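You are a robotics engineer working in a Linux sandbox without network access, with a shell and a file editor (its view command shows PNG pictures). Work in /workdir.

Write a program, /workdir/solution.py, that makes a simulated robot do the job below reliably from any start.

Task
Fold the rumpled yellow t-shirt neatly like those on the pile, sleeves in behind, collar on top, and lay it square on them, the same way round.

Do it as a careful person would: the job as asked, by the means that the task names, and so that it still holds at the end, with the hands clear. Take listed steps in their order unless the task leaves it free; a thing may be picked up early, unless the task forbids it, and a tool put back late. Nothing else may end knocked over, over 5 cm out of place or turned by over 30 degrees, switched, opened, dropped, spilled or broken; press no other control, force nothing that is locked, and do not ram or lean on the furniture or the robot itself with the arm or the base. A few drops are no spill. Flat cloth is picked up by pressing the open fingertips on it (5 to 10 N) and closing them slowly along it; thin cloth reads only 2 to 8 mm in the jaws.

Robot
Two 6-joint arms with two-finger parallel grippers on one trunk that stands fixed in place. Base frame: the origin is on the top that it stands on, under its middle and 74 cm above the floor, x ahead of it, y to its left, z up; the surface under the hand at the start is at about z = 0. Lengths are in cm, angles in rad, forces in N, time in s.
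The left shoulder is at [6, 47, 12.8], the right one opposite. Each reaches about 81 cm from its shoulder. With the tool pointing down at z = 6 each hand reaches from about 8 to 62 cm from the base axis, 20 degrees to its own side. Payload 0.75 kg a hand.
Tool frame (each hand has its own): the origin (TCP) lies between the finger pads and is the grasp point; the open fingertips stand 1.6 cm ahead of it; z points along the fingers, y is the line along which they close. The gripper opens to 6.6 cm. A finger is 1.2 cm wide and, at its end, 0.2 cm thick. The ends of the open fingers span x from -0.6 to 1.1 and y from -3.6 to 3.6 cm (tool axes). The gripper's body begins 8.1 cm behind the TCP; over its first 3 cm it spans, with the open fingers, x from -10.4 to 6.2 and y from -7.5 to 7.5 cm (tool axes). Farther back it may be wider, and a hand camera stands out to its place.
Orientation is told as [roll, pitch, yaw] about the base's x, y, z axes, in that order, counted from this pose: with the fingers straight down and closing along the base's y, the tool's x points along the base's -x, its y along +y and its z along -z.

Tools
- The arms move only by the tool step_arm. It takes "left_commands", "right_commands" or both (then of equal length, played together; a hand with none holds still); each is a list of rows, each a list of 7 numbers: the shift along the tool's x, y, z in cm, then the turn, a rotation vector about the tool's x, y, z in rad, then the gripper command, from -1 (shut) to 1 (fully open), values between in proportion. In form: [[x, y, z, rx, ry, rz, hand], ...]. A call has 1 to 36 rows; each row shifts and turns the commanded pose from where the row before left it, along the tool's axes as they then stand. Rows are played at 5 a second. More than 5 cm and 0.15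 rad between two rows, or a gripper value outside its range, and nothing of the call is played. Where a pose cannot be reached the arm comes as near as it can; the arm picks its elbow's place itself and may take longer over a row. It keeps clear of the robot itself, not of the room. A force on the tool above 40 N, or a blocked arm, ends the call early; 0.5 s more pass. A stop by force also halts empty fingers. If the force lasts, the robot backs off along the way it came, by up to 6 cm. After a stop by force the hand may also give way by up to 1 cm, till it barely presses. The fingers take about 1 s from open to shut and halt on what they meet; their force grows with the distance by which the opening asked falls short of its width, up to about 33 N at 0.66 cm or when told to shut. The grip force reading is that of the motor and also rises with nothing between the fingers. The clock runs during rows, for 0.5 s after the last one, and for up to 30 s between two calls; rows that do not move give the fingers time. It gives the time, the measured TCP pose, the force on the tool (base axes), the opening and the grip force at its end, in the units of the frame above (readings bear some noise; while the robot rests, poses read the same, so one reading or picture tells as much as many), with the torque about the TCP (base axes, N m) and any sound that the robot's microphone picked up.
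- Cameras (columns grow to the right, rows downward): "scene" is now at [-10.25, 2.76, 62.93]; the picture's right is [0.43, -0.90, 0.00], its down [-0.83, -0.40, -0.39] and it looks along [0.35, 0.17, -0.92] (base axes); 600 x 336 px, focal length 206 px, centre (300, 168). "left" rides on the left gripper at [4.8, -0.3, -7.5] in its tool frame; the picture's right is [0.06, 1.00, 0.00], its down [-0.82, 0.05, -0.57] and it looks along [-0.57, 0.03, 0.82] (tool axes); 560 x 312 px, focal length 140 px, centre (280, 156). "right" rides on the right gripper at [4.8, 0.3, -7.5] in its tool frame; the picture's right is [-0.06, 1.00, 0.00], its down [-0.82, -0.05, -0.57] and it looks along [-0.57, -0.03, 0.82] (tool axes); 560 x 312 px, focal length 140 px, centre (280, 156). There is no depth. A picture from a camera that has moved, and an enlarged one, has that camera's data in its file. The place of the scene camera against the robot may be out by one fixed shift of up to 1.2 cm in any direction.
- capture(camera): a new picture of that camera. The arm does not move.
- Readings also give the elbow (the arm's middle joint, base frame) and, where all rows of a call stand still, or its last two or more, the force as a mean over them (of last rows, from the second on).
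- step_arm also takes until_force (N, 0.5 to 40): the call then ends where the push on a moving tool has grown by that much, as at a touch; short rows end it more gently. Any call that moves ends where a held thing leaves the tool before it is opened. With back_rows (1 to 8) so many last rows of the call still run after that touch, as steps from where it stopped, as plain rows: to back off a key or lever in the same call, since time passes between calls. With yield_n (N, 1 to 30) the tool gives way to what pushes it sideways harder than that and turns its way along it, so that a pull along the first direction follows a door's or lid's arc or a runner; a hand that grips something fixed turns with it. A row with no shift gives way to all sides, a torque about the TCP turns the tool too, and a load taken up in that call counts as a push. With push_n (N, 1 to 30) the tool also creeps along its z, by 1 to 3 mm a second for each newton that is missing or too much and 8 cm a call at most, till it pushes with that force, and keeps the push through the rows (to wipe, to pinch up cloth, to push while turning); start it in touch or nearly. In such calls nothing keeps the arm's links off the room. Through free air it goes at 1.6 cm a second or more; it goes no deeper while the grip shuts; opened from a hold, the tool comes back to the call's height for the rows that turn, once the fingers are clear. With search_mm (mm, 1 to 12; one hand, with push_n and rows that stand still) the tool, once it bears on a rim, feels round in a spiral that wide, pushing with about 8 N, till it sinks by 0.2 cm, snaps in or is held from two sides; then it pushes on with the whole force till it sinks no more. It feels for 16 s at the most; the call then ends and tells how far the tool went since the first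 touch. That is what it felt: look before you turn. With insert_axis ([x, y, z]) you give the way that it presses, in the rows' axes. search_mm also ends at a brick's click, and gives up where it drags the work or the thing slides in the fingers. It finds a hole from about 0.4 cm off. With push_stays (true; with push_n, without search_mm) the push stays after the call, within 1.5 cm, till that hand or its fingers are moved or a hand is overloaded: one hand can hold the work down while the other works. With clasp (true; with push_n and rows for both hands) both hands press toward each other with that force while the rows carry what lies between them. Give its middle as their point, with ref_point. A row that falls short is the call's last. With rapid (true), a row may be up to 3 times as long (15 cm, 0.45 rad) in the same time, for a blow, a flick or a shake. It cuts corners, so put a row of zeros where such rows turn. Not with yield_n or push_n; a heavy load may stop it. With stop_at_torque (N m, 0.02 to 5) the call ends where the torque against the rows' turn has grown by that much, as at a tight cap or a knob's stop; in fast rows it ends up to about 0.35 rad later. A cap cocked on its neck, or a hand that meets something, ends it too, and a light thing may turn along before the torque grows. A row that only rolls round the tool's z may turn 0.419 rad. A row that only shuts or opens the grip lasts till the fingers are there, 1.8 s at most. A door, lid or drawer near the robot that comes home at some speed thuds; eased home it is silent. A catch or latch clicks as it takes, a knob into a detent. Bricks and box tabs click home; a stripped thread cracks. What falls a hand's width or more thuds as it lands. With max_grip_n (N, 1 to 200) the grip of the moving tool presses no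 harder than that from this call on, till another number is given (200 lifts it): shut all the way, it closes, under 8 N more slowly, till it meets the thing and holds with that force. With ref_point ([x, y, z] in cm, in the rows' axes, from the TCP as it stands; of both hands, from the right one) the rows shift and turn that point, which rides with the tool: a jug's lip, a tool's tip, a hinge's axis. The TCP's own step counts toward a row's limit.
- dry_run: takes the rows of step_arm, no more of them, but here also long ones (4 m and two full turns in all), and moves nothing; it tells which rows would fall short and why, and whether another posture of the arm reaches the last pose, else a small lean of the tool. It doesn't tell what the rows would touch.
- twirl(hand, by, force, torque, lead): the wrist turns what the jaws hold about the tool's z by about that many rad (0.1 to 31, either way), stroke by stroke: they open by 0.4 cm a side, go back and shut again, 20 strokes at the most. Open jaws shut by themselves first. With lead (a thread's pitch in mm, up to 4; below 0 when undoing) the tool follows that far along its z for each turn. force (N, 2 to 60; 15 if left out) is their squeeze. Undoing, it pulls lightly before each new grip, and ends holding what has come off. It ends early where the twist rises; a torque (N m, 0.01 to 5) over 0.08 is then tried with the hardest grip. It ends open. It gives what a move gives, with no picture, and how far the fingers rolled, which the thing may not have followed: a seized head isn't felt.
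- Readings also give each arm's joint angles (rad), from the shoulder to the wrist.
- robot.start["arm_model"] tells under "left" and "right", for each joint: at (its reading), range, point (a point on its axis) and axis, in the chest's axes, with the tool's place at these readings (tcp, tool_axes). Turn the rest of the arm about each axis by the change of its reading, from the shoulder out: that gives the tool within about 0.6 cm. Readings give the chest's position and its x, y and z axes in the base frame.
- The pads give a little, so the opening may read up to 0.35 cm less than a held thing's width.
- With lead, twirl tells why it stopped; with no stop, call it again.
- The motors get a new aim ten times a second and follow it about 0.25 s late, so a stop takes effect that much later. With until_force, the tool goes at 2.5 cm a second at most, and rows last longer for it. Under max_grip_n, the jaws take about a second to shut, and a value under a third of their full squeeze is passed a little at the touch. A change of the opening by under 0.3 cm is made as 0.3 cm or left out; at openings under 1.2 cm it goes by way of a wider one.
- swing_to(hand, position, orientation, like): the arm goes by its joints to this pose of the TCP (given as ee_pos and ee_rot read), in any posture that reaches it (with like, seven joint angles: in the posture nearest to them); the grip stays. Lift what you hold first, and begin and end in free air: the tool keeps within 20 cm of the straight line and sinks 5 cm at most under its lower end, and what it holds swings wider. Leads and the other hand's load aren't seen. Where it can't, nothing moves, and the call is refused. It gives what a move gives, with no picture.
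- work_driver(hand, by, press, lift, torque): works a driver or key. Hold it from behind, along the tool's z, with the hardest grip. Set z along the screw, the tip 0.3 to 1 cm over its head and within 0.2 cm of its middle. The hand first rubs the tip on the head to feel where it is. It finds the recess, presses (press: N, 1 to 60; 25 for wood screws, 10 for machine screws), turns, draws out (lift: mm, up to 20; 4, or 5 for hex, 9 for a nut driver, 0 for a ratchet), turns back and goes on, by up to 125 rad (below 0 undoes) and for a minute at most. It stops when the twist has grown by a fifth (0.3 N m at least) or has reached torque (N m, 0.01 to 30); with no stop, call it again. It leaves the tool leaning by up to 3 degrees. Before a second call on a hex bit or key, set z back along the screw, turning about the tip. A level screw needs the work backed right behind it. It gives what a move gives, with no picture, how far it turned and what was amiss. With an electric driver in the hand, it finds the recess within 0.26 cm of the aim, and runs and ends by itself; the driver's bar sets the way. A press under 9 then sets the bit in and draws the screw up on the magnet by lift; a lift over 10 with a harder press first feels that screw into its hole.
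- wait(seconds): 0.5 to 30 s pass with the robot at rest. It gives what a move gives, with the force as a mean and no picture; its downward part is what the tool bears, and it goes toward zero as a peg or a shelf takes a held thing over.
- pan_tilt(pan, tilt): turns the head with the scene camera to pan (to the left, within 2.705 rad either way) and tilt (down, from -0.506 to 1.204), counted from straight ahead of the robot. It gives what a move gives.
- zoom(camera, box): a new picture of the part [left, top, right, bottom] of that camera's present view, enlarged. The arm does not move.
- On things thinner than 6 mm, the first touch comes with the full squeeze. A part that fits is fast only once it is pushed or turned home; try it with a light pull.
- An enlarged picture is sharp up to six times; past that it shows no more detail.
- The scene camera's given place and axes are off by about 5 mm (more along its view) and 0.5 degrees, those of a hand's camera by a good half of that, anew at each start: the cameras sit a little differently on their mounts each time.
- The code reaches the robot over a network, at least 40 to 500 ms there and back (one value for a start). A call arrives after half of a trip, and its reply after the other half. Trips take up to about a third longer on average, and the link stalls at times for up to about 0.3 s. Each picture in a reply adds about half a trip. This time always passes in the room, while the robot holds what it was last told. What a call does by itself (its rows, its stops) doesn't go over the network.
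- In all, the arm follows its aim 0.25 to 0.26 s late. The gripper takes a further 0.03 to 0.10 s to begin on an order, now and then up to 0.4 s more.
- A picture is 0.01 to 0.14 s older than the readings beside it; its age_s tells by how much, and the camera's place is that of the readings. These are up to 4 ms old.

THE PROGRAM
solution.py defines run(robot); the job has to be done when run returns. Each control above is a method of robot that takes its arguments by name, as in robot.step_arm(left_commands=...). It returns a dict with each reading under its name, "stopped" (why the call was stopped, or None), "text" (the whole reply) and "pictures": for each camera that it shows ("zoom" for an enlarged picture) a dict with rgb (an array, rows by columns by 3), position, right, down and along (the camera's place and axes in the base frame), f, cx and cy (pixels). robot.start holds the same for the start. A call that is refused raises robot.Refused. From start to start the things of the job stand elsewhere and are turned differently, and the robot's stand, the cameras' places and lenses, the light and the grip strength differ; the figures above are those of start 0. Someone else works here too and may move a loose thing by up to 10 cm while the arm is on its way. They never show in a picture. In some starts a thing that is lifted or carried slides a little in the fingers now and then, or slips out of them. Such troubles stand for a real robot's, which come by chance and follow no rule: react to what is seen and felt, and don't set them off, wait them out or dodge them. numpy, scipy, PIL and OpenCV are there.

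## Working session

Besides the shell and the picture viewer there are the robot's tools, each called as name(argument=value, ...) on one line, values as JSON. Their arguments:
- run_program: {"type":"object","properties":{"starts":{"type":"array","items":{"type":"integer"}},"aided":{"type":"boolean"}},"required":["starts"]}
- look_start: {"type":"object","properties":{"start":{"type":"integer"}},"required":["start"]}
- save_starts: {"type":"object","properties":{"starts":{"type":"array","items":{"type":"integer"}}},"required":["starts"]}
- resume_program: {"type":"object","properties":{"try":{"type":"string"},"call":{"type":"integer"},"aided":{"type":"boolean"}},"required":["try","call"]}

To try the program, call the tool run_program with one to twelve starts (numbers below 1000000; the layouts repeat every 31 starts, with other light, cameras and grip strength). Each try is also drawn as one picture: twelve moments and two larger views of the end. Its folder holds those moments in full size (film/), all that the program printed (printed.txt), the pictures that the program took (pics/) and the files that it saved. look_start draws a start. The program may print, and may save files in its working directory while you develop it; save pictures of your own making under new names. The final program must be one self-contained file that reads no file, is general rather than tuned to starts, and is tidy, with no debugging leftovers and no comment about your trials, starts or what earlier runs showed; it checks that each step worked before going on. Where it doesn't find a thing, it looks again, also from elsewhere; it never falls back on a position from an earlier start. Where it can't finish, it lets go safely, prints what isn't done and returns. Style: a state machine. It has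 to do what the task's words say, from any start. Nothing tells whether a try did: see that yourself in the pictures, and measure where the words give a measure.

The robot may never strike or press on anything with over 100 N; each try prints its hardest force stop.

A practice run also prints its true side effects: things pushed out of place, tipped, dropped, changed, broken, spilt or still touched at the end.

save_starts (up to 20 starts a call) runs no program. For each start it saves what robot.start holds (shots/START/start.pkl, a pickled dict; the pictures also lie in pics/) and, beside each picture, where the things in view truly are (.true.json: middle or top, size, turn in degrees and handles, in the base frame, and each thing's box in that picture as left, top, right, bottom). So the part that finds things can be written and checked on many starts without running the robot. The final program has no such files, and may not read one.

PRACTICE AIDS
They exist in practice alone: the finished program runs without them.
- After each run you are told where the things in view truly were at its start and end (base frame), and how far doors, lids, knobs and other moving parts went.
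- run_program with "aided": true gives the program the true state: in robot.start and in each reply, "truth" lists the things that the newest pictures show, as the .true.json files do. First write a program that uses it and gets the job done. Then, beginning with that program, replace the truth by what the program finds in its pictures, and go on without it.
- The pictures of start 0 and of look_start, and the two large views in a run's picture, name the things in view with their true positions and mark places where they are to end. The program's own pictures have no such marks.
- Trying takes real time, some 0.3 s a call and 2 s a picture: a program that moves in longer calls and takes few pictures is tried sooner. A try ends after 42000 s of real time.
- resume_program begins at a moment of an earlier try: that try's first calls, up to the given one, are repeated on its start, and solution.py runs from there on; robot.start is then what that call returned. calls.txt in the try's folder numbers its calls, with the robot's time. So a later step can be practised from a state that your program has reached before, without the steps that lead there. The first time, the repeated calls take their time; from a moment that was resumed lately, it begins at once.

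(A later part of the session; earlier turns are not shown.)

```bash
cd /workdir; cat src/i_job.py
```

```text
# ---------------------------------------------------------------- the job

class State(enum.Enum):
    CALIBRATE = "calibrate"
    ASSESS = "assess"
    SHAKE_OUT = "shake_out"
    LAY_BY_SHOULDERS = "lay_by_shoulders"
    LAY_BY_HEM = "lay_by_hem"
    FOLD_FIRST_SIDE = "fold_first_side"
    FOLD_SECOND_SIDE = "fold_second_side"
    FOLD_IN_HALF = "fold_in_half"
    SHIFT_PACKET = "shift_packet"
    LAY_ON_PILE = "lay_on_pile"
    CHECK_PILE = "check_pile"
    RECOVER = "recover"
    DONE = "done"
    GIVE_UP = "give_up"


class Job:
    """The state machine: each state is a method that returns the next one."""

    TIME_LIMIT, MOST_SETBACKS, MOST_REFOLDS, WORST_PLAN = 600.0, 12, 5, 80.0
    HEAD_POSES = ((Eyes.PAN, Eyes.TILT), (0.6, 1.15), (-0.6, 1.15), (0.0, 0.85))
    THICKNESS = {State.FOLD_SECOND_SIDE: 0.8, State.FOLD_IN_HALF: 1.4}
    FOLDING = (State.FOLD_SECOND_SIDE, State.FOLD_IN_HALF, State.SHIFT_PACKET, State.LAY_ON_PILE)
    FOLD_OPENING, STRETCH, SLACK = 3.2, 1.4, 0.6
    FIRST_MARGINS, SECOND_MARGINS, HEM_RISE = (-0.4, -0.5), (0.2, -0.3), 0.72
    RELEASE, SWEEP = 1.5, 3.0
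    HALF_OPENING, HALF_INSET, SPREAD = 3.6, 2.0, 0.2

    def __init__(self, robot):
        self.robot = robot
        self.arms = Arms(robot)
        self.hands = Hands(self.arms)
        self.eyes = Eyes(robot)
        self.survey = self.sight = None
        self.collar = self.hem = self.trunk = self.laid_in = None
        self.folded, self.sides_to_fold = (), ()
        self.last_move = None
        self.shakes = self.lays = self.refolds = self.scoops = self.setbacks = 0

    def run(self, state=State.CALIBRATE):
        while state not in (State.DONE, State.GIVE_UP):
            try:
                state = getattr(self, state.value)()
            except (Setback, self.robot.Refused) as setback:
                print(f"{state.value}: {setback}")
                state = self._after(setback, state)
        getattr(self, state.value)()

    def _after(self, setback, state):
        """A shirt that lies out of the hands' reach is laid elsewhere; after other setbacks they are freed first."""
        self.setbacks += 1
        if self.setbacks > self.MOST_SETBACKS:
            return State.GIVE_UP
        if not isinstance(setback, OutOfReach) or state is State.SHAKE_OUT or any(map(self.arms.holds_cloth, SIDES)):
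            return State.RECOVER
        self.sides_to_fold = (1, -1)
        return State.FOLD_FIRST_SIDE if state in self.FOLDING[:2] else State.SHAKE_OUT

    # ---- looking

    def calibrate(self):
        """Finds how the scene camera sits by looking at the shut fingertips."""
        eyes, sightings = self.eyes, []
        eyes.turn_head()
        self.hands.go(Hands.REST, dict.fromkeys(SIDES, 0.0))
        backdrop = eyes.capture()
        for x, y, tilt in ((18, 28, 0.6), (45, 25, 0.1)):
            self.hands.go({side: outward(side, (x, y * SIGN[side], 11), tilt) for side in SIDES})
            for side in SIDES:
                tip, axes = self.arms.pose(side)
                picture = eyes.enlarge(tip, 7)
                pixel = fingertip_pixel(View(picture), backdrop, tip, axes)
                if pixel is not None:
                    sightings.append((picture, tip, pixel))
        if len(sightings) > 1:
            eyes.correction = camera_correction(sightings)[0]
        eyes.calibrated = True
        return State.ASSESS

    def look(self, height):
        """Finds the pile, the table and the shirt, turning the head elsewhere for what does not show."""
        eyes = self.eyes
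        self.hands.park()
        self.sight = None
        for index, head in enumerate(self.HEAD_POSES):
            if index:
                eyes.turn_head(*head)
            eyes.capture()
            eyes.find_pile()
            if eyes.pile is not None:
                if self.survey is None or eyes.pile.shift_from(self.survey.pile) > 2:
                    eyes.table = Table(eyes.overview)
                    self.survey = Survey(eyes)
                self.sight = eyes.find_shirt(height)
            if self.sight is not None:
                break
        if index:
            eyes.turn_head()
            eyes.capture()
        if eyes.pile is None:
            raise Setback("the pile is nowhere to be seen")

    def assess(self):
        """Looks at how the shirt lies and chooses the next move."""
        self.look(self.THICKNESS.get(self.last_move, CLOTH_HEIGHT))
        if self.sight is None:
            raise Setback("the shirt is nowhere to be seen")
        state = None
        if self.folded:
            state = self._judge_packet() if self.last_move is State.FOLD_IN_HALF else None
            state = state or self._judge_folds()
        if state is None:
            self.folded = ()
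            state = self._judge_spread()
        return State.GIVE_UP if self.arms.reading["time"] > self.TIME_LIMIT and state not in self.FOLDING else state

    def _judge_spread(self):
        sight, silhouette, former = self.sight, self.sight.silhouette, self.collar
        self.collar = sight.collar_above_print(10)
        if self.collar is not None:
            self.trunk = trunk = sight.trunk(self.collar)
            self.sides_to_fold = [way for way, side in trunk.sides.items() if side.seen]
            faults = [(LENGTH - trunk.length) / 2.4, (2 * HALF_WIDTH - trunk.width(-31)) / 4.2,
                      abs(trunk.frame.local(sight.print_middle)[0]) / 2.0, sight.wrinkles(trunk) / 25]
            faults += [edge.roughness / 0.8 for edge in (trunk.hem, *trunk.sides.values())]
            if trunk.hem.seen and self.sides_to_fold and max(faults) < 1 + 0.4 * max(self.lays - 2, 0):
                return State.FOLD_FIRST_SIDE
        elif silhouette.area > 750:
            self.collar = self._find_collar(former)
        if self.collar is not None and silhouette.distance(self.collar.world(lattice((-12.5, 12.5), [-4]))).max() > 2.5:
            self.collar = None
        hems = likely_hems(silhouette)
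        if self.last_move in (State.LAY_BY_SHOULDERS, State.LAY_BY_HEM):
            expected = self.laid_in.world((0, -LENGTH))
            hems = [(doubt - 5 * (np.linalg.norm(frame.origin - expected) < 9), frame, width) for doubt, frame, width in hems]
        self.hem = min(hems, key=lambda hem: hem[0], default=None)
        hem_shows = self.hem is not None and self.hem[0] < 3.5
        if self.lays >= 5 or not (hem_shows or self.collar is not None):
            return State.SHAKE_OUT
        by_hem = self.collar is None or (self.last_move is State.LAY_BY_SHOULDERS and self.lays >= 2 and hem_shows)
        return State.LAY_BY_HEM if by_hem else State.LAY_BY_SHOULDERS

    def _find_collar(self, former):
        """The collar of a shirt whose print does not show; a poorer likeness will do where the last move should have left it."""
        expected = [] if former is None else [former.origin]
        if self.last_move is State.SHAKE_OUT:
            expected += [self.laid_in.world(DIAGONAL.local((0, 0)) * (way, 1)) for way in (1, -1)]
        for error, collar in self.sight.collars():
            if error < (0.42 if any(np.linalg.norm(collar.origin - spot) < 8 for spot in expected) else 0.26):
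                return collar
        return None

    def _judge_folds(self):
        """The next move for a shirt that has been folded, or None if it has to be spread out again."""
        neck = self.sight.neck(self.laid_in.angle)
        if neck is None:
            return None
        self.trunk = trunk = self.sight.trunk(neck, self.folded)
        open_sides = [way for way in (1, -1) if way not in self.folded]
        if trunk.length < 39 or trunk.hem.roughness > 1.5 or self.refolds >= self.MOST_REFOLDS:
            return None
        if self.sight.wrinkles(trunk) > 45 + 15 * self.refolds or any(
                trunk.sides[way].roughness > 0.9 or abs(trunk.sides[way].slope) > 0.16 for way in open_sides):
            self.refolds, self.sides_to_fold = self.refolds + 1, self.folded
            return State.FOLD_FIRST_SIDE
        faults = {way: max(abs(trunk.reach(way, -5) - CREASE) / 2.1, abs(trunk.reach(way, -40) - HEM_CREASE) / 2.6,
                           trunk.sides[way].bulge / 1.3) for way in self.folded}
        worst = max(faults.values())
        if not open_sides:
            worst = max(worst, abs(trunk.width(-5) - 2 * CREASE) / 2.1, (trunk.width(-40) - trunk.width(-5)) / 1.5,
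                        abs(trunk.reach(1, -5) - trunk.reach(-1, -5)) / 3.8)
        if worst < 1 + 0.2 * self.refolds:
            return State.FOLD_SECOND_SIDE if open_sides else State.FOLD_IN_HALF
        self.refolds += 1
        self.sides_to_fold = open_sides or [min(faults, key=faults.get)]
        return State.FOLD_FIRST_SIDE

    def _judge_packet(self):
        """The next move if the shirt lies folded in half and fit for the pile, else None."""
        neck = self.sight.neck(self.laid_in.angle)
        if neck is None:
            return None
        self.trunk = trunk = self.sight.trunk(neck, self.folded)
        faults = [abs(trunk.top + trunk.length - 2 * Pile.HALF_SIZE[1]) / 2.6, abs(trunk.hem.slope) / 0.15]
        faults += [abs(trunk.width(v) - 2 * CREASE) / 2.6 for v in (-4, -18)]
        faults += [side.bulge / 1.4 for side in trunk.sides.values()]
        if max(faults) > 1 + 0.2 * self.refolds or self.scoops >= 4:
            return None
        stay, = self.survey.packet(trunk.frame, self._inside_creases(GRIP_FROM_FOLD - trunk.length, 0), np.zeros((1, 2)))
        cramped = min(map(cost_of, self._shifts().values())) < stay
        return State.SHIFT_PACKET if cramped and self.scoops < 3 else State.LAY_ON_PILE

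    # ---- spreading the shirt out

    def _cheapest(self, options, kind=Plan):
        """The plan, and what goes with it, of the least awkward option: a cost, the arguments of a plan and more."""
        total, best = math.inf, None
        for cost, arguments, *more in sorted(options, key=cost_of):
            if cost < total:
                plan = kind(self.eyes.pile, *arguments)
                if cost + plan.cost < total and plan.cost < self.WORST_PLAN:
                    total, best = cost + plan.cost, (plan, *more)
        if best is None:
            raise OutOfReach("the hands cannot work there")
        return best

    def shake_out(self):
        """Hangs the shirt from a corner, takes its lowest corner too and lays it out between the two."""
        self.last_move, self.collar, self.lays, self.refolds = State.SHAKE_OUT, None, 0, 0
        self.shakes += 1
        first, trail = self._draw_trail()
        self.eyes.capture()
        sight = self.eyes.find_shirt()
        if sight is None:
            raise Setback("the trailing shirt does not show")
        cloth = sight.silhouette.grid.points()[sight.silhouette.mask]
        tip = cloth[trail.local(cloth)[:, 1].argmin()]
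        inwards = unit(cloth[np.linalg.norm(cloth - tip, axis=1) < 4].mean(0) - tip)
        pinch = Pinch(tip + 2.0 * inwards, heading(inwards) + QUARTER, strictness=1)
        span = min(np.linalg.norm(self.arms.place(first) - pinch.point) + 4, 51)
        second, options = OTHER[first], []
        for way in (1, -1):
            spots = across((way * span / 2, 0), first)
            cost, frame = self.survey.diagonal(first, way)
            legs = hang_and_lay({first: self.arms.aim[first][0], second: pinch.point},
                                {side: frame.world(spot) for side, spot in spots.items()}, frame.v, DIAGONAL_SLOPE)
            options.append((cost, ({first: self.arms.aim[first], second: pinch}, legs, 0.3), frame))
        plan, self.laid_in = self._cheapest(options)
        self.hands.pinch({second: plan.starts[second]}, 3.2)
        self.hands.carry(plan.legs[0], 4.0, rest=3)
        self.hands.carry(plan.legs[1], 3.5)
        self.hands.let_go(SIDES)
        return State.ASSESS

    def _draw_trail(self):
        """Lifts the shirt by a corner that stands out and draws it over the table; tells the hand and where."""
        silhouette = self.sight.silhouette
        radii = np.linalg.norm(silhouette.outline - silhouette.centre, axis=1)
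        tips = sorted(tips_of(silhouette), key=lambda tip: -np.roll(radii, 20 - tip[0])[:41].mean())
        if not tips:
            raise Setback("no corner of the shirt shows")
        index, inwards, _ = tips[max(self.shakes - 2, 0) % min(3, len(tips))]
        pinch = Pinch(silhouette.outline[index] + 2.3 * inwards, heading(inwards) + QUARTER, 0.4, 0.7)
        options = []
        for side in SIDES:
            cost, frame = self.survey.trail(side)
            lay = lay_points(frame.origin, frame.v, TRAIL_SLOPE)
            lift = np.array([at_height(pinch.point, 14), at_height((3 * pinch.point + lay[0]) / 4, 38), lay[0]])
            plan = {side: pinch}, [{side: lift}, {side: lay[1:]}], 0.1
            options.append((cost + 4 * (SIGN[side] * self.eyes.pile.frame.origin[1] > 0), plan, side, frame))
        plan, side, frame = self._cheapest(options)
        self.hands.pinch(plan.starts, 4.0)
        self.hands.carry(plan.legs[0], 4.5, rest=3)
        self.hands.carry(plan.legs[1], 4.0)
        return side, frame

    def lay_by_shoulders(self):
        """Hangs the shirt from its shoulders and lays it down face up; a shaken-out one may cover its own print."""
        face_up = self.last_move is State.SHAKE_OUT or self.sight.area_of(self.sight.print, self.collar, (0, -14), (8, 9)) > 2
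        pinches = []
        for way in (1, -1):
            seam, inwards = np.array([way * 12.5, -2.8]), unit([-way * 0.45, -1])
            edge = self.collar.local(self.sight.silhouette.nearest_edge(self.collar.world(seam)))
            edge = seam if self.sight.silhouette.distance(self.collar.world(seam)) < -2 else edge
            pinches.append(Pinch(self.collar.world(edge + 1.8 * inwards),
                                 self.collar.angle - QUARTER + heading(inwards), strictness=2))
        return self._lay_sheet(State.LAY_BY_SHOULDERS, pinches, face_up)

    def lay_by_hem(self):
        """Hangs the shirt from the corners of its hem and lays it down face up."""
        _, frame, width = self.hem
        face_up = self.sight.area_of(self.sight.print, frame, (0, LENGTH - PRINT_DEPTH), (9, 9)) > 10
        pinches = [Pinch(frame.world((way * (width / 2 - 2.3), 1.7)), frame.angle, strictness=3) for way in (1, -1)]
        return self._lay_sheet(State.LAY_BY_HEM, pinches, face_up)

    def _lay_sheet(self, move, pinches, face_up):
        """Lifts the shirt by two pinches, the first on its right as it lies, and draws it out over the table."""
        spot, way = (SHOULDER_SPOT, 1) if move is State.LAY_BY_SHOULDERS else (CORNER_SPOT, -1)
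        options = []
        for hand in SIDES:
            starts = dict(zip((hand, OTHER[hand]), pinches if face_up else pinches[::-1]))
            points = {side: pinch.point for side, pinch in starts.items()}
            cost, frame = self.survey.sheet(spot, hand)
            cost += pair_cost({side: point[:2] for side, point in points.items()})
            ends = {side: frame.world(end) for side, end in across(spot, hand).items()}
            options.append((cost, (starts, hang_and_lay(points, ends, way * frame.v, SHEET_SLOPE), 0.7), frame))
        plan, frame = self._cheapest(options)
        self.hands.pinch(plan.starts, 3.2)
        self.last_move, self.laid_in, self.lays = move, frame, self.lays + 1
        self.hands.carry(plan.legs[0], 4.0, rest=3)
        self.hands.carry(plan.legs[1], 3.5)
        if face_up:
            self.hands.set_down(0.3)
            self.hands.spread_and_let_go(SIDES, 3.5)
        else:
            self.hands.let_go(SIDES, 3.2)
        return State.ASSESS

    # ---- folding

    def _crease_ends(self, way, top, hem):
        """Where to pinch a crease that lies so far out at the shoulder and at the hem, in the trunk's frame."""
        shoulder = np.clip(self.trunk.top_at(way * top) - 2.0, TOP_PINCH - 1.5, TOP_PINCH + 0.8)
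        return np.array([way * top, shoulder]), np.array([way * hem, self.trunk.hem.at(way * hem) + 2.0])

    def _hem_crease(self, way):
        """How far out a side is to be creased at the hem, so that a pleat in the cloth cannot widen the strip."""
        return HEM_CREASE - np.clip(HALF_WIDTH - self.trunk.reach(way, -40), 0, 2)

    def fold_first_side(self):
        """Hangs the shirt from the crease of one side and lays it down over that side and its sleeve."""
        trunk, options = self.trunk, []
        for (way, top_hand), (cost, frame) in self.survey.strips.items():
            if way not in self.sides_to_fold:
                continue
            if way in self.folded:
                top, hem = self._crease_ends(way, trunk.reach(way, -5) - 1.2, trunk.reach(way, -40) - 1.2)
            else:
                top, hem = self._crease_ends(way, CREASE + self.FIRST_MARGINS[0], self._hem_crease(way) + self.FIRST_MARGINS[1])
            points = {top_hand: trunk.frame.world(top), OTHER[top_hand]: trunk.frame.world(hem)}
            spots = fold_spots(way, top_hand)
            spots[top_hand][1] += self.STRETCH / 2
            spots[OTHER[top_hand]][1] = spots[top_hand][1] - max(np.linalg.norm(top - hem), 36.5) - self.STRETCH
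            pinches = {side: Pinch(point, trunk.frame.angle + QUARTER, strictness=8) for side, point in points.items()}
            legs = hang_and_lay({side: pinch.point for side, pinch in pinches.items()},
                                {side: frame.world(spot) for side, spot in spots.items()}, way * frame.u, FIRST_FOLD_SLOPE)
            options.append((cost + pair_cost(points), (pinches, legs, 3.0), way, frame))
        plan, way, frame = self._cheapest(options)
        self.hands.pinch(plan.starts, self.FOLD_OPENING, ridges=2)
        self.last_move, self.folded, self.laid_in = State.FOLD_FIRST_SIDE, (way,), frame
        self.hands.carry(plan.legs[0], 3.5, rest=3)
        self.hands.lay(plan.legs[1], 2.8)
        self.hands.let_go(SIDES, self.RELEASE, self.SWEEP * way * frame.u)
        return State.ASSESS

    def fold_second_side(self):
        """Lifts the other crease just so far that its side swings under, and sets it down again."""
        trunk, first = self.trunk, self.folded[0]
        way, frame = -first, self.trunk.frame
        top = (3 * CREASE - trunk.reach(first, -5)) / 2
        ends = self._crease_ends(way, top + self.SECOND_MARGINS[0], self._hem_crease(way) + self.SECOND_MARGINS[1])
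        shifts = [np.array([-way * self.SLACK, end * 0.4 * self.STRETCH]) for end in (1, -1)]
        options = []
        for spots, shift, scale in zip(both_ways(*ends), both_ways(*shifts), both_ways(1.0, self.HEM_RISE)):
            points = {side: frame.world(spot) for side, spot in spots.items()}
            pinches = {side: Pinch(point, frame.angle + QUARTER, strictness=8) for side, point in points.items()}
            legs = [{side: lay_points(frame.world(spots[side] + shift[side]), way * frame.u, (profile - (0, 1)) * scale[side] + (0, 1))
                     for side in SIDES} for profile in (SECOND_FOLD_RISE, SECOND_FOLD_SLOPE)]
            options.append((pair_cost(points), (pinches, legs, 3.0)))
        plan, = self._cheapest(options)
        self.hands.pinch(plan.starts, self.FOLD_OPENING, ridges=2)
        self.last_move, self.folded, self.laid_in = State.FOLD_SECOND_SIDE, (first, way), frame
        self.hands.carry(plan.legs[0], 2.8, rest=2)
        self.hands.lay(plan.legs[1], 2.5)
        self.hands.let_go(SIDES, self.RELEASE, self.SWEEP * way * frame.u)
        return State.ASSESS

    def _inside_creases(self, level, inset):
        """Spots so far inside the two creases at this level, shared out between the hands as the pile needs it."""
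        return {side: self.trunk.edge_at(way, level) - (way * inset, 0) for side, way in self.survey.edge_of.items()}

    def _abreast(self, frame, half_span, profile):
        """The ways on which the hands, to either side of a frame's middle line, follow a profile to its origin."""
        return {side: lay_points(frame.world((way * half_span, 0)), frame.v, profile) for side, way in self.survey.edge_of.items()}

    def fold_in_half(self):
        """Lifts the strip's middle and draws it over the hem, so that the hem's half rolls under the collar's."""
        frame, spots = self.trunk.frame, self._inside_creases(-self.trunk.length / 2, self.HALF_INSET)
        ends = {side: frame.world(spot + (0.3 * np.sign(spot[0]), -HALF_FOLD_TRAVEL)) for side, spot in spots.items()}
        legs = [{side: lay_points(ends[side], -frame.v, profile) for side in SIDES} for profile in (HALF_FOLD_RISE, HALF_FOLD_SLOPE)]
        pinches = {side: Pinch(frame.world(spot), frame.angle, 0.5, 12) for side, spot in spots.items()}
        plan, = self._cheapest([(0, (pinches, legs, 4.0))])
        self.hands.pinch(plan.starts, self.HALF_OPENING, ridges=1.8)
        self.last_move, self.laid_in, self.scoops = State.FOLD_IN_HALF, frame, 0
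        self.hands.carry(plan.legs[0], 2.5)
        self.hands.lay(plan.legs[1], 2.8, exact=2)
        self.hands.let_go(SIDES, self.RELEASE + 0.7, -self.SWEEP * frame.v)
        return State.ASSESS

    def _shifts(self):
        """For each hand, the best shift by which it could draw the folded shirt towards its own side: (cost, shift)."""
        trunk, best = self.trunk, {}
        creases, middles = (self._inside_creases(level, 0) for level in (GRIP_FROM_FOLD - trunk.length, -trunk.length / 2))
        for side, way in self.survey.edge_of.items():
            shifts = np.array([(way * pull, slant * pull) for pull in range(3, 15) for slant in np.linspace(-0.8, 0.8, 9)])
            costs = 1.5 + 0.1 * np.linalg.norm(shifts, axis=1) + self.survey.packet(trunk.frame, creases, shifts)
            costs += np.max([self.survey.shifted(trunk.frame, share * shifts).room_to_scoop(middles[side]) for share in (0, 0.5, 1)], 0)
            best[side] = costs.min(), shifts[costs.argmin()]
        return best

    def _edge_grips(self, level):
        """Where the hands are to pin the folded shirt as they scoop up its creases at this level."""
        frame = self.trunk.frame
        return {side: Pinch(frame.world(spot), heading(-self.survey.edge_of[side] * frame.u), 0.8)
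                for side, spot in self._inside_creases(level, self.hands.SCOOP_DEPTH).items()}

    def shift_packet(self):
        """Draws the folded shirt by one crease to where both hands have room beside it."""
        frame, grips, options = self.trunk.frame, self._edge_grips(-self.trunk.length / 2), []
        for side, (cost, shift) in self._shifts().items():
            start = grips[side].point
            end = start + at_height(frame.world(shift) - frame.origin, 0.0)
            drag = np.array([start + 1.5 * UP, end + 1.5 * UP, end + 0.5 * UP])
            options.append((cost, ({side: grips[side]}, [{side: drag}], self.survey.edge_of), side))
        plan, side = self._cheapest(options, EdgePlan)
        self.scoops += 1
        if self.hands.scoop(side, *plan.starts[side]):
            start, axes = plan.starts[side]
            self.hands.carry({side: [(self.arms.aim[side][0] + point - start, axes) for point, _ in plan.legs[0][side]]}, 2.0)
        self.hands.slide_out([side])
        return State.ASSESS

    def lay_on_pile(self):
        """Lifts the folded shirt by its creases near the fold and lays it on the pile, collar first."""
        trunk, grip_level = self.trunk, GRIP_FROM_FOLD - self.trunk.length
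        grips, spots = self._edge_grips(grip_level), self._inside_creases(grip_level, self.hands.SCOOP_DEPTH)
        between = trunk.frame.moved(sum(spots.values()) / 2)
        half_span = abs(spots["left"][0] - spots["right"][0]) / 2 + self.SPREAD
        level = (trunk.length - trunk.top) / 2 + 0.3 + grip_level
        height = PACKET_SLOPE[0, 1] + Pile.HEIGHT

        def legs_from(points):
            lay = self._abreast(self.eyes.pile.frame.moved((0, level)), half_span, PACKET_SLOPE + (0, Pile.HEIGHT))
            return [lift_points(points, {side: way[0] for side, way in lay.items()}, 4), {side: way[1:] for side, way in lay.items()}]

        options = []
        for drift in (-0.15, -0.35):
            heights = np.linspace(4, height, 3)
            rise = self._abreast(between, half_span, np.stack([drift * heights ** 2 / height, heights], -1))
            options.append((0, (grips, [rise, *legs_from({side: way[-1] for side, way in rise.items()})], self.survey.edge_of)))
        plan, = self._cheapest(options, EdgePlan)
        for count, side in enumerate(SIDES, 1):
            if not self.hands.scoop(side, *plan.starts[side]):
                self.scoops += 1
                self.hands.slide_out(SIDES[:count])
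                return State.ASSESS
        self.last_move, self.laid_in = State.LAY_ON_PILE, trunk.frame
        self.hands.carry(plan.legs[0], 3.0, rest=2)
        planned_for = self.eyes.pile
        self.eyes.capture()
        self.eyes.find_pile(0.35)
        if self.eyes.pile.shift_from(planned_for) > 2.0:
            legs = legs_from({side: self.arms.aim[side][0] for side in SIDES})
            plan, = self._cheapest([(0, (dict(self.arms.aim), legs, self.survey.edge_of))], EdgePlan)
        else:
            self.eyes.pile = planned_for
        self.hands.carry(plan.legs[-2], 2.6, rest=3)
        self.hands.lay(plan.legs[-1], 2.6, exact=len(PACKET_SLOPE) - 1)
        self.hands.settle({side: poses[-1][0] for side, poses in plan.legs[-1].items()})
        self.hands.slide_out(SIDES)
        return State.CHECK_PILE

    def check_pile(self):
        self.hands.park()
        return State.DONE

    # ---- ending

    def _free_hands(self):
        """Sets down what hangs from the hands, opens them and takes them to their rest."""
        arms = self.arms
        arms.resync()
        holding = [side for side in SIDES if arms.holds_cloth(side) and arms.place(side)[2] > 17]
        spot = self.survey.floor.middle if self.survey is not None else None
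        keeper = min(holding, key=lambda side: reach_cost(side, spot), default=None)
        for side in sorted(SIDES, key=lambda side: side == keeper):
            if side == keeper:
                with contextlib.suppress(Setback):
                    self.hands.go({side: outward(side, at_height(spot, max(arms.place(side)[2], 30)), 0.5)})
                    arms.move({side: [(at_height(spot, 9), None)]})
                arms.resync()
            self.hands.withdraw(side)

    def recover(self):
        self._free_hands()
        return State.ASSESS if self.eyes.calibrated else State.CALIBRATE

    def done(self):
        print("The shirt lies folded on the pile.")

    def give_up(self):
        try:
            if any(self.arms.holds_cloth(side) for side in SIDES):
                self._free_hands()
        except (Setback, self.robot.Refused) as setback:
            print(f"The hands could not be cleared: {setback}")
        print("Not done: the shirt does not lie neatly folded on the pile.")


def run(robot):
    Job(robot).run()
```

```bash
cd /workdir; cat src/f_plan.py src/g_hands.py
```

```text
# ---------------------------------------------------------------- planning

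TWIST_STEP = math.radians(10)
TWISTS = TWIST_STEP * np.arange(-14, 15)
TILTS = np.radians(np.arange(-30, 51, 5))
LEANS = turn([(0, 0, 0)] + [angle * at_height(direction(azimuth), 0.0) for angle in np.radians(np.arange(12, 100, 12))
                            for azimuth in np.radians(np.arange(0, 360, 20))])


def pose_costs(side, point, axes, pile, partner=None):
    """How awkward poses are: out of reach, or near the post, the pile, the table or the other hand."""
    span, stoop, bend, forearm = arm_posture(side, point + 1.0 * UP, axes)
    roll = np.arctan2((forearm * axes[..., 1]).sum(-1), -(forearm * axes[..., 0]).sum(-1))
    cost = 8 * excess(span - WRIST_REACH + 0.3) + 0.1 * excess(span - 55) + 1000 * excess(stoop - STOOP + 0.02)
    cost += 100 * excess(bend - WRIST_BEND + 0.08)
    sideways = unit(np.cross(UP, forearm))
    droop = (np.cross(sideways, forearm) * axes[..., 2]).sum(-1)
    cost += 30 * excess(0.3 - droop) + 30 * excess(np.abs(roll) - 2.5)
    hull = point + np.swapaxes(axes @ GRIPPER_HULL.T, -1, -2)
    arm = (point - HAND * axes[..., 2])[..., None, :] - forearm[..., None, :] * np.array([[0], [9], [18]])
    cost += 0.2 * excess(16 - np.linalg.norm(arm[..., 0, :2] - SHOULDER[side][:2], axis=-1))
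    gap = np.minimum(post_distance(hull).min(-1), post_distance(arm).min(-1) - 3.5)
    cost += 0.5 * excess(5 - gap) + 15 * excess(2.8 - gap)
    cost += 5 * excess(1 - hull[..., 2].min(-1))
    if pile.distance(point) < 25 and point[2] < 25:
        cost += 5 * excess(2 - np.maximum(pile.distance(hull), hull[..., 2] - Pile.HEIGHT).min(-1))
    if partner is not None:
        middle = (point[:2] + partner[:2]) / 2
        cost += 3 * excess(((hull[..., :2] - middle) @ unit(partner[:2] - middle)).max(-1) + 2.0)
    return cost + (1.0 if point[2] < 10 else 0.3) * (1 + axes[..., 2, 2]) + (point[2] < 10) * 2 * axes[..., 2, 1] ** 2


class Pinch:
    """Where the fingers are to pinch, and the heading of the line along which they close."""

    def __init__(self, point, closing, height=0.3, strictness=4.0):
        self.point, self.closing, self.strictness = at_height(point, height), closing, strictness


class Plan:
    """Poses for one hand or two along legs of points, so that the cloth in the fingers is twisted little.

    A hand starts with a Pinch or from the pose in which it holds cloth already. A leg gives each
    hand an array of points.
    """

    def __init__(self, pile, starts, legs, twist_cost=1.0):
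        self.pile, self.twist_cost, sides = pile, twist_cost, list(starts)
        first = {side: start.point if isinstance(start, Pinch) else start[0] for side, start in starts.items()}
        lines = {side: np.vstack([first[side]] + [leg[side] for leg in legs]) for side in sides}
        ends = np.cumsum([0] + [len(leg[sides[0]]) for leg in legs])
        self.cost, poses = 0.0, {}
        for side in sides:
            cost, axes = self._axes_along(side, starts[side], lines[side], lines.get(OTHER[side]))
            self.cost += cost
            poses[side] = list(zip(lines[side], axes))
        self.starts = {side: poses[side][0] for side in sides}
        self.legs = [{side: poses[side][a + 1:b + 1] for side in sides} for a, b in zip(ends, ends[1:])]

    def _axes_along(self, side, start, points, partners):
        """Chooses first the yaw at each point and then the lean, each time for the whole way at once."""
        pinching = isinstance(start, Pinch)
        if partners is None:
            partners, turns = [None] * len(points), np.zeros(len(points))
        else:
            turns = np.unwrap([heading(between) for between in partners - points])
        natural = (start.closing - QUARTER if pinching else yaw_of(start[1])) + turns - turns[0]
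        bearings = np.unwrap([bearing(side, point) for point in points])
        yaws = list((bearings + wrapped(natural - bearings, TWIST_STEP))[:, None] + TWISTS)
        options = [LEANS @ tool_axes(yaw[:, None], 0.0) for yaw in yaws]
        if pinching:
            options[0] = tool_axes(yaws[0][:, None], TILTS)
            first = start.strictness * wrapped(yaws[0] - natural[0], math.pi) ** 2 + 0.15 * TWISTS ** 2
        else:
            yaws[0] = bearings[:1] + wrapped(natural[0] - bearings[0])
            options[0], first = start[1][None, None], 0.0
        costs = [pose_costs(side, *stop) for stop in zip(points, options, itertools.repeat(self.pile), partners)]
        twists = [after - before[:, None] for before, after in zip(yaws, yaws[1:])]
        total, chosen = cheapest_chain(
            [first + costs[0].min(1)] + [0.35 * (cost.min(1) + 0.05 * TWISTS ** 2) for cost in costs[1:]],
            [3 * self.twist_cost * (twist - shared) ** 2 + 50 * excess(np.abs(twist) - 1)
             for twist, shared in zip(twists, np.diff(turns))])
        options = [option[index] for option, index in zip(options, chosen)]
        _, leans = cheapest_chain([cost[index] * (1 if k else 4) for k, (cost, index) in enumerate(zip(costs, chosen))],
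                                  [6 * (1 - before[..., 2] @ after[..., 2].T) for before, after in zip(options, options[1:])])
        return total, [option[index] for option, index in zip(options, leans)]


class EdgePlan(Plan):
    """Poses for hands that hold folded cloth by its creases, each with one finger under it.

    A tool is rolled about its crease, pitched about the line between the hands as the cloth comes
    to hang, and swivelled a little about the vertical if need be. edge_of tells for each hand
    whether it holds the shirt's right crease (1) or its left one (-1).
    """

    ROLL, PITCH, SWIVEL = np.radians(np.mgrid[32:90:14, -60:46:15, -30:31:15].reshape(3, -1))

    def __init__(self, pile, starts, legs, edge_of):
        self.edge_of = edge_of
        super().__init__(pile, starts, legs)

    def _axes_along(self, side, start, points, partners):
        grips = (turn(np.outer(self.SWIVEL, UP)) @ turn(np.outer(self.PITCH, (-self.edge_of[side], 0, 0)))
                 @ turn(np.outer(self.ROLL, (0, -1, 0))))
        hanging = np.clip((points[:, 2] - points[-1, 2]) / 6, 0, 1)
        strains = [10 * (self.PITCH + 0.65 * share) ** 2 + 3 * (self.ROLL - 0.8) ** 2 + 8 * self.SWIVEL ** 2 for share in hanging]
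        if partners is None:
            partners, headings = [None] * len(points), [start.closing] * len(points)
        else:
            headings = [heading(between) for between in partners - points]
        chains = []
        for upright in tool_axes(np.array([QUARTER, -QUARTER]), 0.0):
            options = [turn(angle * UP) @ grips @ upright for angle in headings]
            costs = [0.35 * (pose_costs(side, point, option, self.pile, partner) + strain)
                     for point, option, partner, strain in zip(points, options, partners, strains)]
            if isinstance(start, Pinch):
                costs[0] = 3 * costs[0] + 1000 * (self.ROLL > self.ROLL.min()) + 20 * self.PITCH ** 2 + 30 * self.SWIVEL ** 2
            else:
                options[0], costs[0] = start[1][None], np.zeros(1)
            steps = [3 - before.reshape(-1, 9) @ after.reshape(-1, 9).T for before, after in zip(options, options[1:])]
            total, chosen = cheapest_chain(costs, [3 * step + 20 * excess(step - 1) for step in steps])
            chains.append((total, [option[index] for option, index in zip(options, chosen)]))
        return min(chains, key=cost_of)


def cost_of(option):
    return option[0]


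def cheapest_chain(costs, step_costs):
    """One choice from each list of costs, so that they and the steps between them cost least: (cost, choices)."""
    total, came_from = costs[0], []
    for cost, step in zip(costs[1:], step_costs):
        ways = total[:, None] + step
        came_from.append(ways.argmin(0))
        total = ways.min(0) + cost
    chosen = [total.argmin()]
    for links in reversed(came_from):
        chosen.insert(0, links[chosen[0]])
    return float(total.min()), chosen


def slope_down(length, drag, end_height=1.2):
    """The profile, as (way still to go, height), on which hanging cloth of this length is laid down."""
    share = np.linspace(0, 1, 9)
    return np.stack([(length + drag) * (1 - share), end_height + (length + 2.5 - end_height) * (1 - share ** 1.35)], -1)


def lay_points(spot, way, profile):
    """The points of a hand that follows a profile along a way and ends above spot."""
    return at_height(np.asarray(spot)[:2] - profile[:, :1] * way, profile[:, 1])


def post_gap(side, points, height):
    """How far ahead of the post an arm passes on its way to points at this height; negative if it passes behind."""
    shoulder = SHOULDER[side][:2]
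    offset = points[..., :2] - shoulder
    post = POST_FOOT[:2] + np.multiply.outer((height + 8) / POST_TOP[2], (POST_TOP - POST_FOOT)[:2]) - shoulder
    share = np.clip((offset * post).sum(-1) / ((offset * offset).sum(-1) + 1e-6), 0, 1)
    nearest = share[..., None] * offset - post
    return np.linalg.norm(nearest, axis=-1) * np.where((share < 1) & (nearest[..., 0] < 0), -1, 1)


def detour(side, points):
    """The shifts that take points out of the zone above the shoulder and keep the arm off the post."""
    offset = points[..., :2] - SHOULDER[side][:2]
    shift = unit(offset) * np.maximum(20 - np.linalg.norm(offset, axis=-1, keepdims=True), 0)
    shift[..., 0] += 1.2 * np.maximum(15 - post_gap(side, points, points[..., 2]), 0)
    return at_height(shift, 0.0)


def with_detour(ways, weights):
    """The ways of two hands, shifted alike as far as either of them needs it."""
    left, right = (detour(side, ways[side]) for side in SIDES)
    shift = np.where(np.abs(left) > np.abs(right), left, right) * np.reshape(weights, (-1, 1))
    return {side: way + shift for side, way in ways.items()}


def lift_points(starts, ends, count=6):
    """Ways on which two hands rise early, turn about each other and keep the cloth between them spread."""
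    share = np.linspace(0, 1, count + 1)[1:]
    first, last = (pair["left"] - pair["right"] for pair in (starts, ends))
    angles = heading(first) + share ** 1.5 * wrapped(heading(last) - heading(first))
    spans = np.interp(share, (0, 1), (np.linalg.norm(first[:2]), np.linalg.norm(last[:2])))
    start, end = sum(starts.values()) / 2, sum(ends.values()) / 2
    middles = start + (end - start) * np.stack([share ** 1.5, share ** 1.5, 1 - (1 - share) ** 2], -1)
    ways = {side: middles + at_height(SIGN[side] * spans[:, None] / 2 * direction(angles), 0.0) for side in SIDES}
    return with_detour(ways, np.minimum(3 * (1 - share), 1))


def hang_and_lay(starts, ends, way, profile):
    """Two legs: from the pinches up into a hang, and from there down along a profile to the ends."""
    lay = {side: lay_points(ends[side], way, profile) for side in SIDES}
    raised = {side: at_height(starts[side], max(starts[side][2], 3) + 1) for side in SIDES}
    lift = lift_points(raised, {side: lay[side][0] for side in SIDES})
    return [{side: np.vstack([raised[side], lift[side]]) for side in SIDES}, {side: lay[side][1:] for side in SIDES}]


# ---------------------------------------------------------------- handling cloth

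class Hands:
    """Pinches cloth, carries it and lets go of it."""

    TRAVEL_HEIGHT, HOVER_HEIGHT = 13.0, 2.6
    PINCH_FORCE, SPREAD_FORCE, DRIFT = 8.0, 4.0, 0.4
    SCOOP_FORCE, SCOOP_DEPTH, SCOOP_BIAS, ROCK, PACKET = 9.0, 4.3, 0.01, 0.3, 1.0
    LAYER, PACKET_LAYERS = 0.078, 7
    REST = {side: outward(side, (33, 47 * SIGN[side], 24), 0.0) for side in SIDES}

    def __init__(self, arms):
        self.arms = arms

    def _route(self, side, point, axes):
        """A way to a pose above the things on the table, turning the wrist the way that is free."""
        start, start_axes = self.arms.aim[side]
        start = at_height(start, max(start[2], self.TRAVEL_HEIGHT))
        end = at_height(point, max(point[2] + 2, self.TRAVEL_HEIGHT) if point[2] < self.TRAVEL_HEIGHT else point[2])
        middle = (start + end) / 2
        middle[0] = max(middle[0], min(20.0, 34.0 - abs(middle[1])))
        middle += detour(side, middle)
        twists = [wrapped(yaw_of(each) - bearing(side, place)) for place, each in ((start, start_axes), (end, axes))]
        lean = (lean_of(start_axes) + lean_of(axes)) / 2
        halfway = turn(lean) @ tool_axes(bearing(side, middle) + sum(twists) / 2, 0.0)
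        return [(start, start_axes), (middle, halfway), (end, axes), (point, axes)]

    def go(self, poses, openings=None):
        self.arms.move({side: self._route(side, *pose) for side, pose in poses.items()}, openings=openings)

    def park(self):
        """Takes the hands out of the camera's view, keeping most of their twist."""
        poses = {}
        for side in SIDES:
            (point, axes), rest = self.arms.aim[side], self.REST[side][0]
            if np.linalg.norm(point - rest) > 1:
                twist = np.clip(wrapped(yaw_of(axes) - bearing(side, point)), -1.6, 1.6)
                poses[side] = rest, tool_axes(bearing(side, rest) + twist, 0.0)
        if poses:
            self.go(poses)

    def _short_of(self, poses, width):
        return {side: pose for side, pose in poses.items() if not self.arms.holds_cloth(side) or self.arms.width(side) < width}

    def pinch(self, poses, opening, ridges=1):
        """Pinches so many layers up into a ridge; a hand that gets too few tries again, wider and harder."""
        arms = self.arms
        self.go({side: (point + self.HOVER_HEIGHT * UP, axes) for side, (point, axes) in poses.items()},
                dict.fromkeys(poses, opening))
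        for attempt in range(3):
            if attempt:
                self.spread_and_let_go(poses, opening)
                opening = min(opening + 0.8, FULL_OPENING)
                arms.move({side: [(arms.aim[side][0] + 1.5 * UP, None)] for side in poses})
                arms.move({side: [(point + self.HOVER_HEIGHT * UP, axes)] for side, (point, axes) in poses.items()},
                          2.0, dict.fromkeys(poses, opening))
            self._touch({side: point for side, (point, _) in poses.items()})
            self._press(poses, self.PINCH_FORCE + 2 * attempt + 0.4 * ridges)
            arms.work_fingers(dict.fromkeys(poses, 0.0), 3 + round(opening / 2))
            arms.flush()
            poses = self._short_of(poses, (1.8 * ridges - 1.15) * self.LAYER)
            if not poses:
                return
        raise Setback("the fingers did not catch the cloth")

    @staticmethod
    def _fingers(axes):
        """For a tool that is rolled over a crease: the way from its lower finger to the upper one, and into the cloth."""
        upwards = np.sign(axes[2, 1]) * axes[:, 1]
        return upwards, unit(at_height(upwards + axes[:, 2], 0.0))

    def scoop(self, side, point, axes):
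        """Pins folded cloth at a point with the inner finger, while the outer one sweeps its edge up against it.

        The hand first rocks from one finger to the other to feel at which roll both bear. It rolls on
        as they close, so that the outer one stays on the table, and ends with the given axes. Tells
        whether it holds all the layers.
        """
        arms = self.arms
        upwards = self._fingers(axes)[0]
        away, last_roll = unit(np.cross(upwards, axes[:, 2])), math.atan2(upwards[2], -axes[2, 2])

        def posed(gap, roll):
            rolled = turn((last_roll - min(roll, last_roll)) * away) @ axes
            return point - gap / 2 * self._fingers(rolled)[0], rolled

        start, rolled = posed(FULL_OPENING, self.ROCK)
        self.go({side: (start + (self.HOVER_HEIGHT + 2.5) * UP, rolled)}, {side: FULL_OPENING})
        arms.move({side: [(start + (self.HOVER_HEIGHT + 1) * UP, None)]})
        self._touch({side: start + 1.7 * UP})
        heights, aims = [], []
        for roll in (self.ROCK, 0.0):
            arms.queue({side: [(arms.aim[side][0], posed(FULL_OPENING, roll)[1])]})
            self._press([side], self.SCOOP_FORCE)
            arms.flush()
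            heights.append(arms.place(side)[2])
            aims.append(arms.aim[side][0])
        level = np.clip(self.ROCK / 2 + (heights[1] - heights[0]) / FULL_OPENING + self.SCOOP_BIAS, 0.05, self.ROCK)
        offset = aims[0] - (self.ROCK - level) * FULL_OPENING / 2 * UP - posed(FULL_OPENING, level)[0]
        for opening in np.linspace(FULL_OPENING, 0, 10):
            gap = max(opening, self.PACKET)
            place, rolled = posed(gap, level + math.asin(self.PACKET / gap) - math.asin(self.PACKET / FULL_OPENING))
            arms.queue({side: [(place + offset, rolled)]}, openings={side: opening})
        arms.pause([side], 2)
        arms.flush()
        return arms.holds_cloth(side) and arms.width(side) > self.PACKET_LAYERS * self.LAYER

    def slide_out(self, sides):
        """Opens the upper fingers and draws the lower ones out from under the creases."""
        ways = {side: self._fingers(self.arms.aim[side][1]) for side in sides}
        self.arms.work_fingers(dict.fromkeys(sides, 1.6), 2, {side: 0.5 * upwards for side, (upwards, _) in ways.items()})
        self.arms.pause(sides, 1)
        self.arms.work_fingers(dict.fromkeys(sides, 4.0), 4,
                               {side: 1.4 * upwards - 4.5 * inwards + 1.2 * UP for side, (upwards, inwards) in ways.items()})
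        self._lift_off(sides)

    def _touch(self, points):
        """Lowers the hovering fingertips onto the cloth, allowing for their lag and their drift from the shoulder."""
        arms = self.arms
        points = {side: point - at_height(self.DRIFT * direction(bearing(side, point)), 0.0) for side, point in points.items()}
        if max(np.linalg.norm(arms.lag(side)[:2]) for side in points) > 1.0:
            arms.move({side: [(at_height(point - arms.lag(side), arms.aim[side][0][2] - 0.7), None)]
                       for side, point in points.items()})
        arms.move({side: [(point - arms.lag(side) + rise * UP, None) for rise in (0.9, -0.1 - 5 * give(side, point))]
                   for side, point in points.items()}, 1.5)

    def _press(self, sides, force):
        """Feels its way down till the fingertips bear on something, and queues the rest of the push."""
        arms = self.arms
        for attempt in range(4):
            arms.queue({side: [(arms.aim[side][0] - UP * np.clip(
                (force - arms.push(side)) * give(side, arms.aim[side][0]), -0.3, 1.0), None)] for side in sides})
            if attempt == 3 or all(arms.push(side) > 0.35 * force for side in sides):
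                return arms.pause(sides, 1)
            arms.flush()

    def carry(self, leg, speed, rest=0):
        """Takes the held cloth along a leg of a plan, lets it come to rest and makes sure that it is still held."""
        self.arms.queue(leg, speed)
        self.arms.pause(leg, rest)
        self.arms.flush()
        if not all(self.arms.holds_cloth(side) for side in leg):
            raise Setback("the cloth slipped out of the fingers")

    def lay(self, leg, speed, exact=1):
        """Carries along a leg, making up for the joints' lag on so many of its last points."""
        count = len(leg["left"])
        if count > exact:
            self.carry({side: poses[:-exact] for side, poses in leg.items()}, speed)
        for first in range(count - exact, count, 3):
            lags = {side: np.clip(self.arms.lag(side), -2, 2) for side in leg}
            self.carry({side: [(point - lags[side], axes) for point, axes in poses[first:first + 3]]
                        for side, poses in leg.items()}, speed if first + 3 < count else min(speed, 2.0))

    def settle(self, points):
        """Corrects what the hands' last move has left over."""
        errors = {side: np.clip(self.arms.place(side) - point, -1.5, 1.5) for side, point in points.items()}
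        if max(map(np.linalg.norm, errors.values())) > 0.5:
            self.arms.queue({side: [(self.arms.aim[side][0] - error, None)] for side, error in errors.items()}, 1.0)

    def let_go(self, sides, opening=3.5, sweep=(0.0, 0.0)):
        """Opens and lifts the fingers, which first sweep the pinched ridge flat if asked."""
        self.arms.work_fingers(dict.fromkeys(sides, opening), 2)
        self.arms.pause(sides, 2)
        self._lift_off(sides, sweep)

    def _lift_off(self, sides, sweep=(0.0, 0.0)):
        arms = self.arms
        swept = {side: arms.aim[side][0] + at_height(sweep, 0.0) for side in sides}
        arms.queue({side: [(point, None), (point + 3 * UP - 2 * arms.aim[side][1][:, 2], None)]
                    for side, point in swept.items()}, 2.0)
        arms.flush()

    def withdraw(self, side):
        """Opens a hand wherever it has got to and takes it to its rest by the joints."""
        arms = self.arms
        arms.work_fingers({side: 3.5}, 2)
        arms.pause([side], 2)
        with contextlib.suppress(Setback):
            arms.move({side: [(at_height(arms.aim[side][0], max(arms.aim[side][0][2], self.TRAVEL_HEIGHT)), None)]})
        arms.resync()
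        arms.swing(side, *self.REST[side])

    def set_down(self, height):
        """Queues the lowering of both hands till their fingertips bear lightly on something at this height."""
        arms = self.arms
        arms.queue({side: [(arms.aim[side][0] - (arms.place(side)[2] - height + self.SPREAD_FORCE * give(
            side, arms.aim[side][0])) * UP, None)] for side in SIDES}, 1.0)

    def spread_and_let_go(self, sides, opening, shift=(0.0, 0.0)):
        """Opens fingers whose tips bear on the cloth, which draws the pinched ridge out again, and lifts them."""
        self.arms.work_fingers(dict.fromkeys(sides, opening), 3 + round(opening / 2), dict.fromkeys(sides, at_height(shift, 0.0)))
        self.arms.pause(sides, 1)
        self._lift_off(sides)
```

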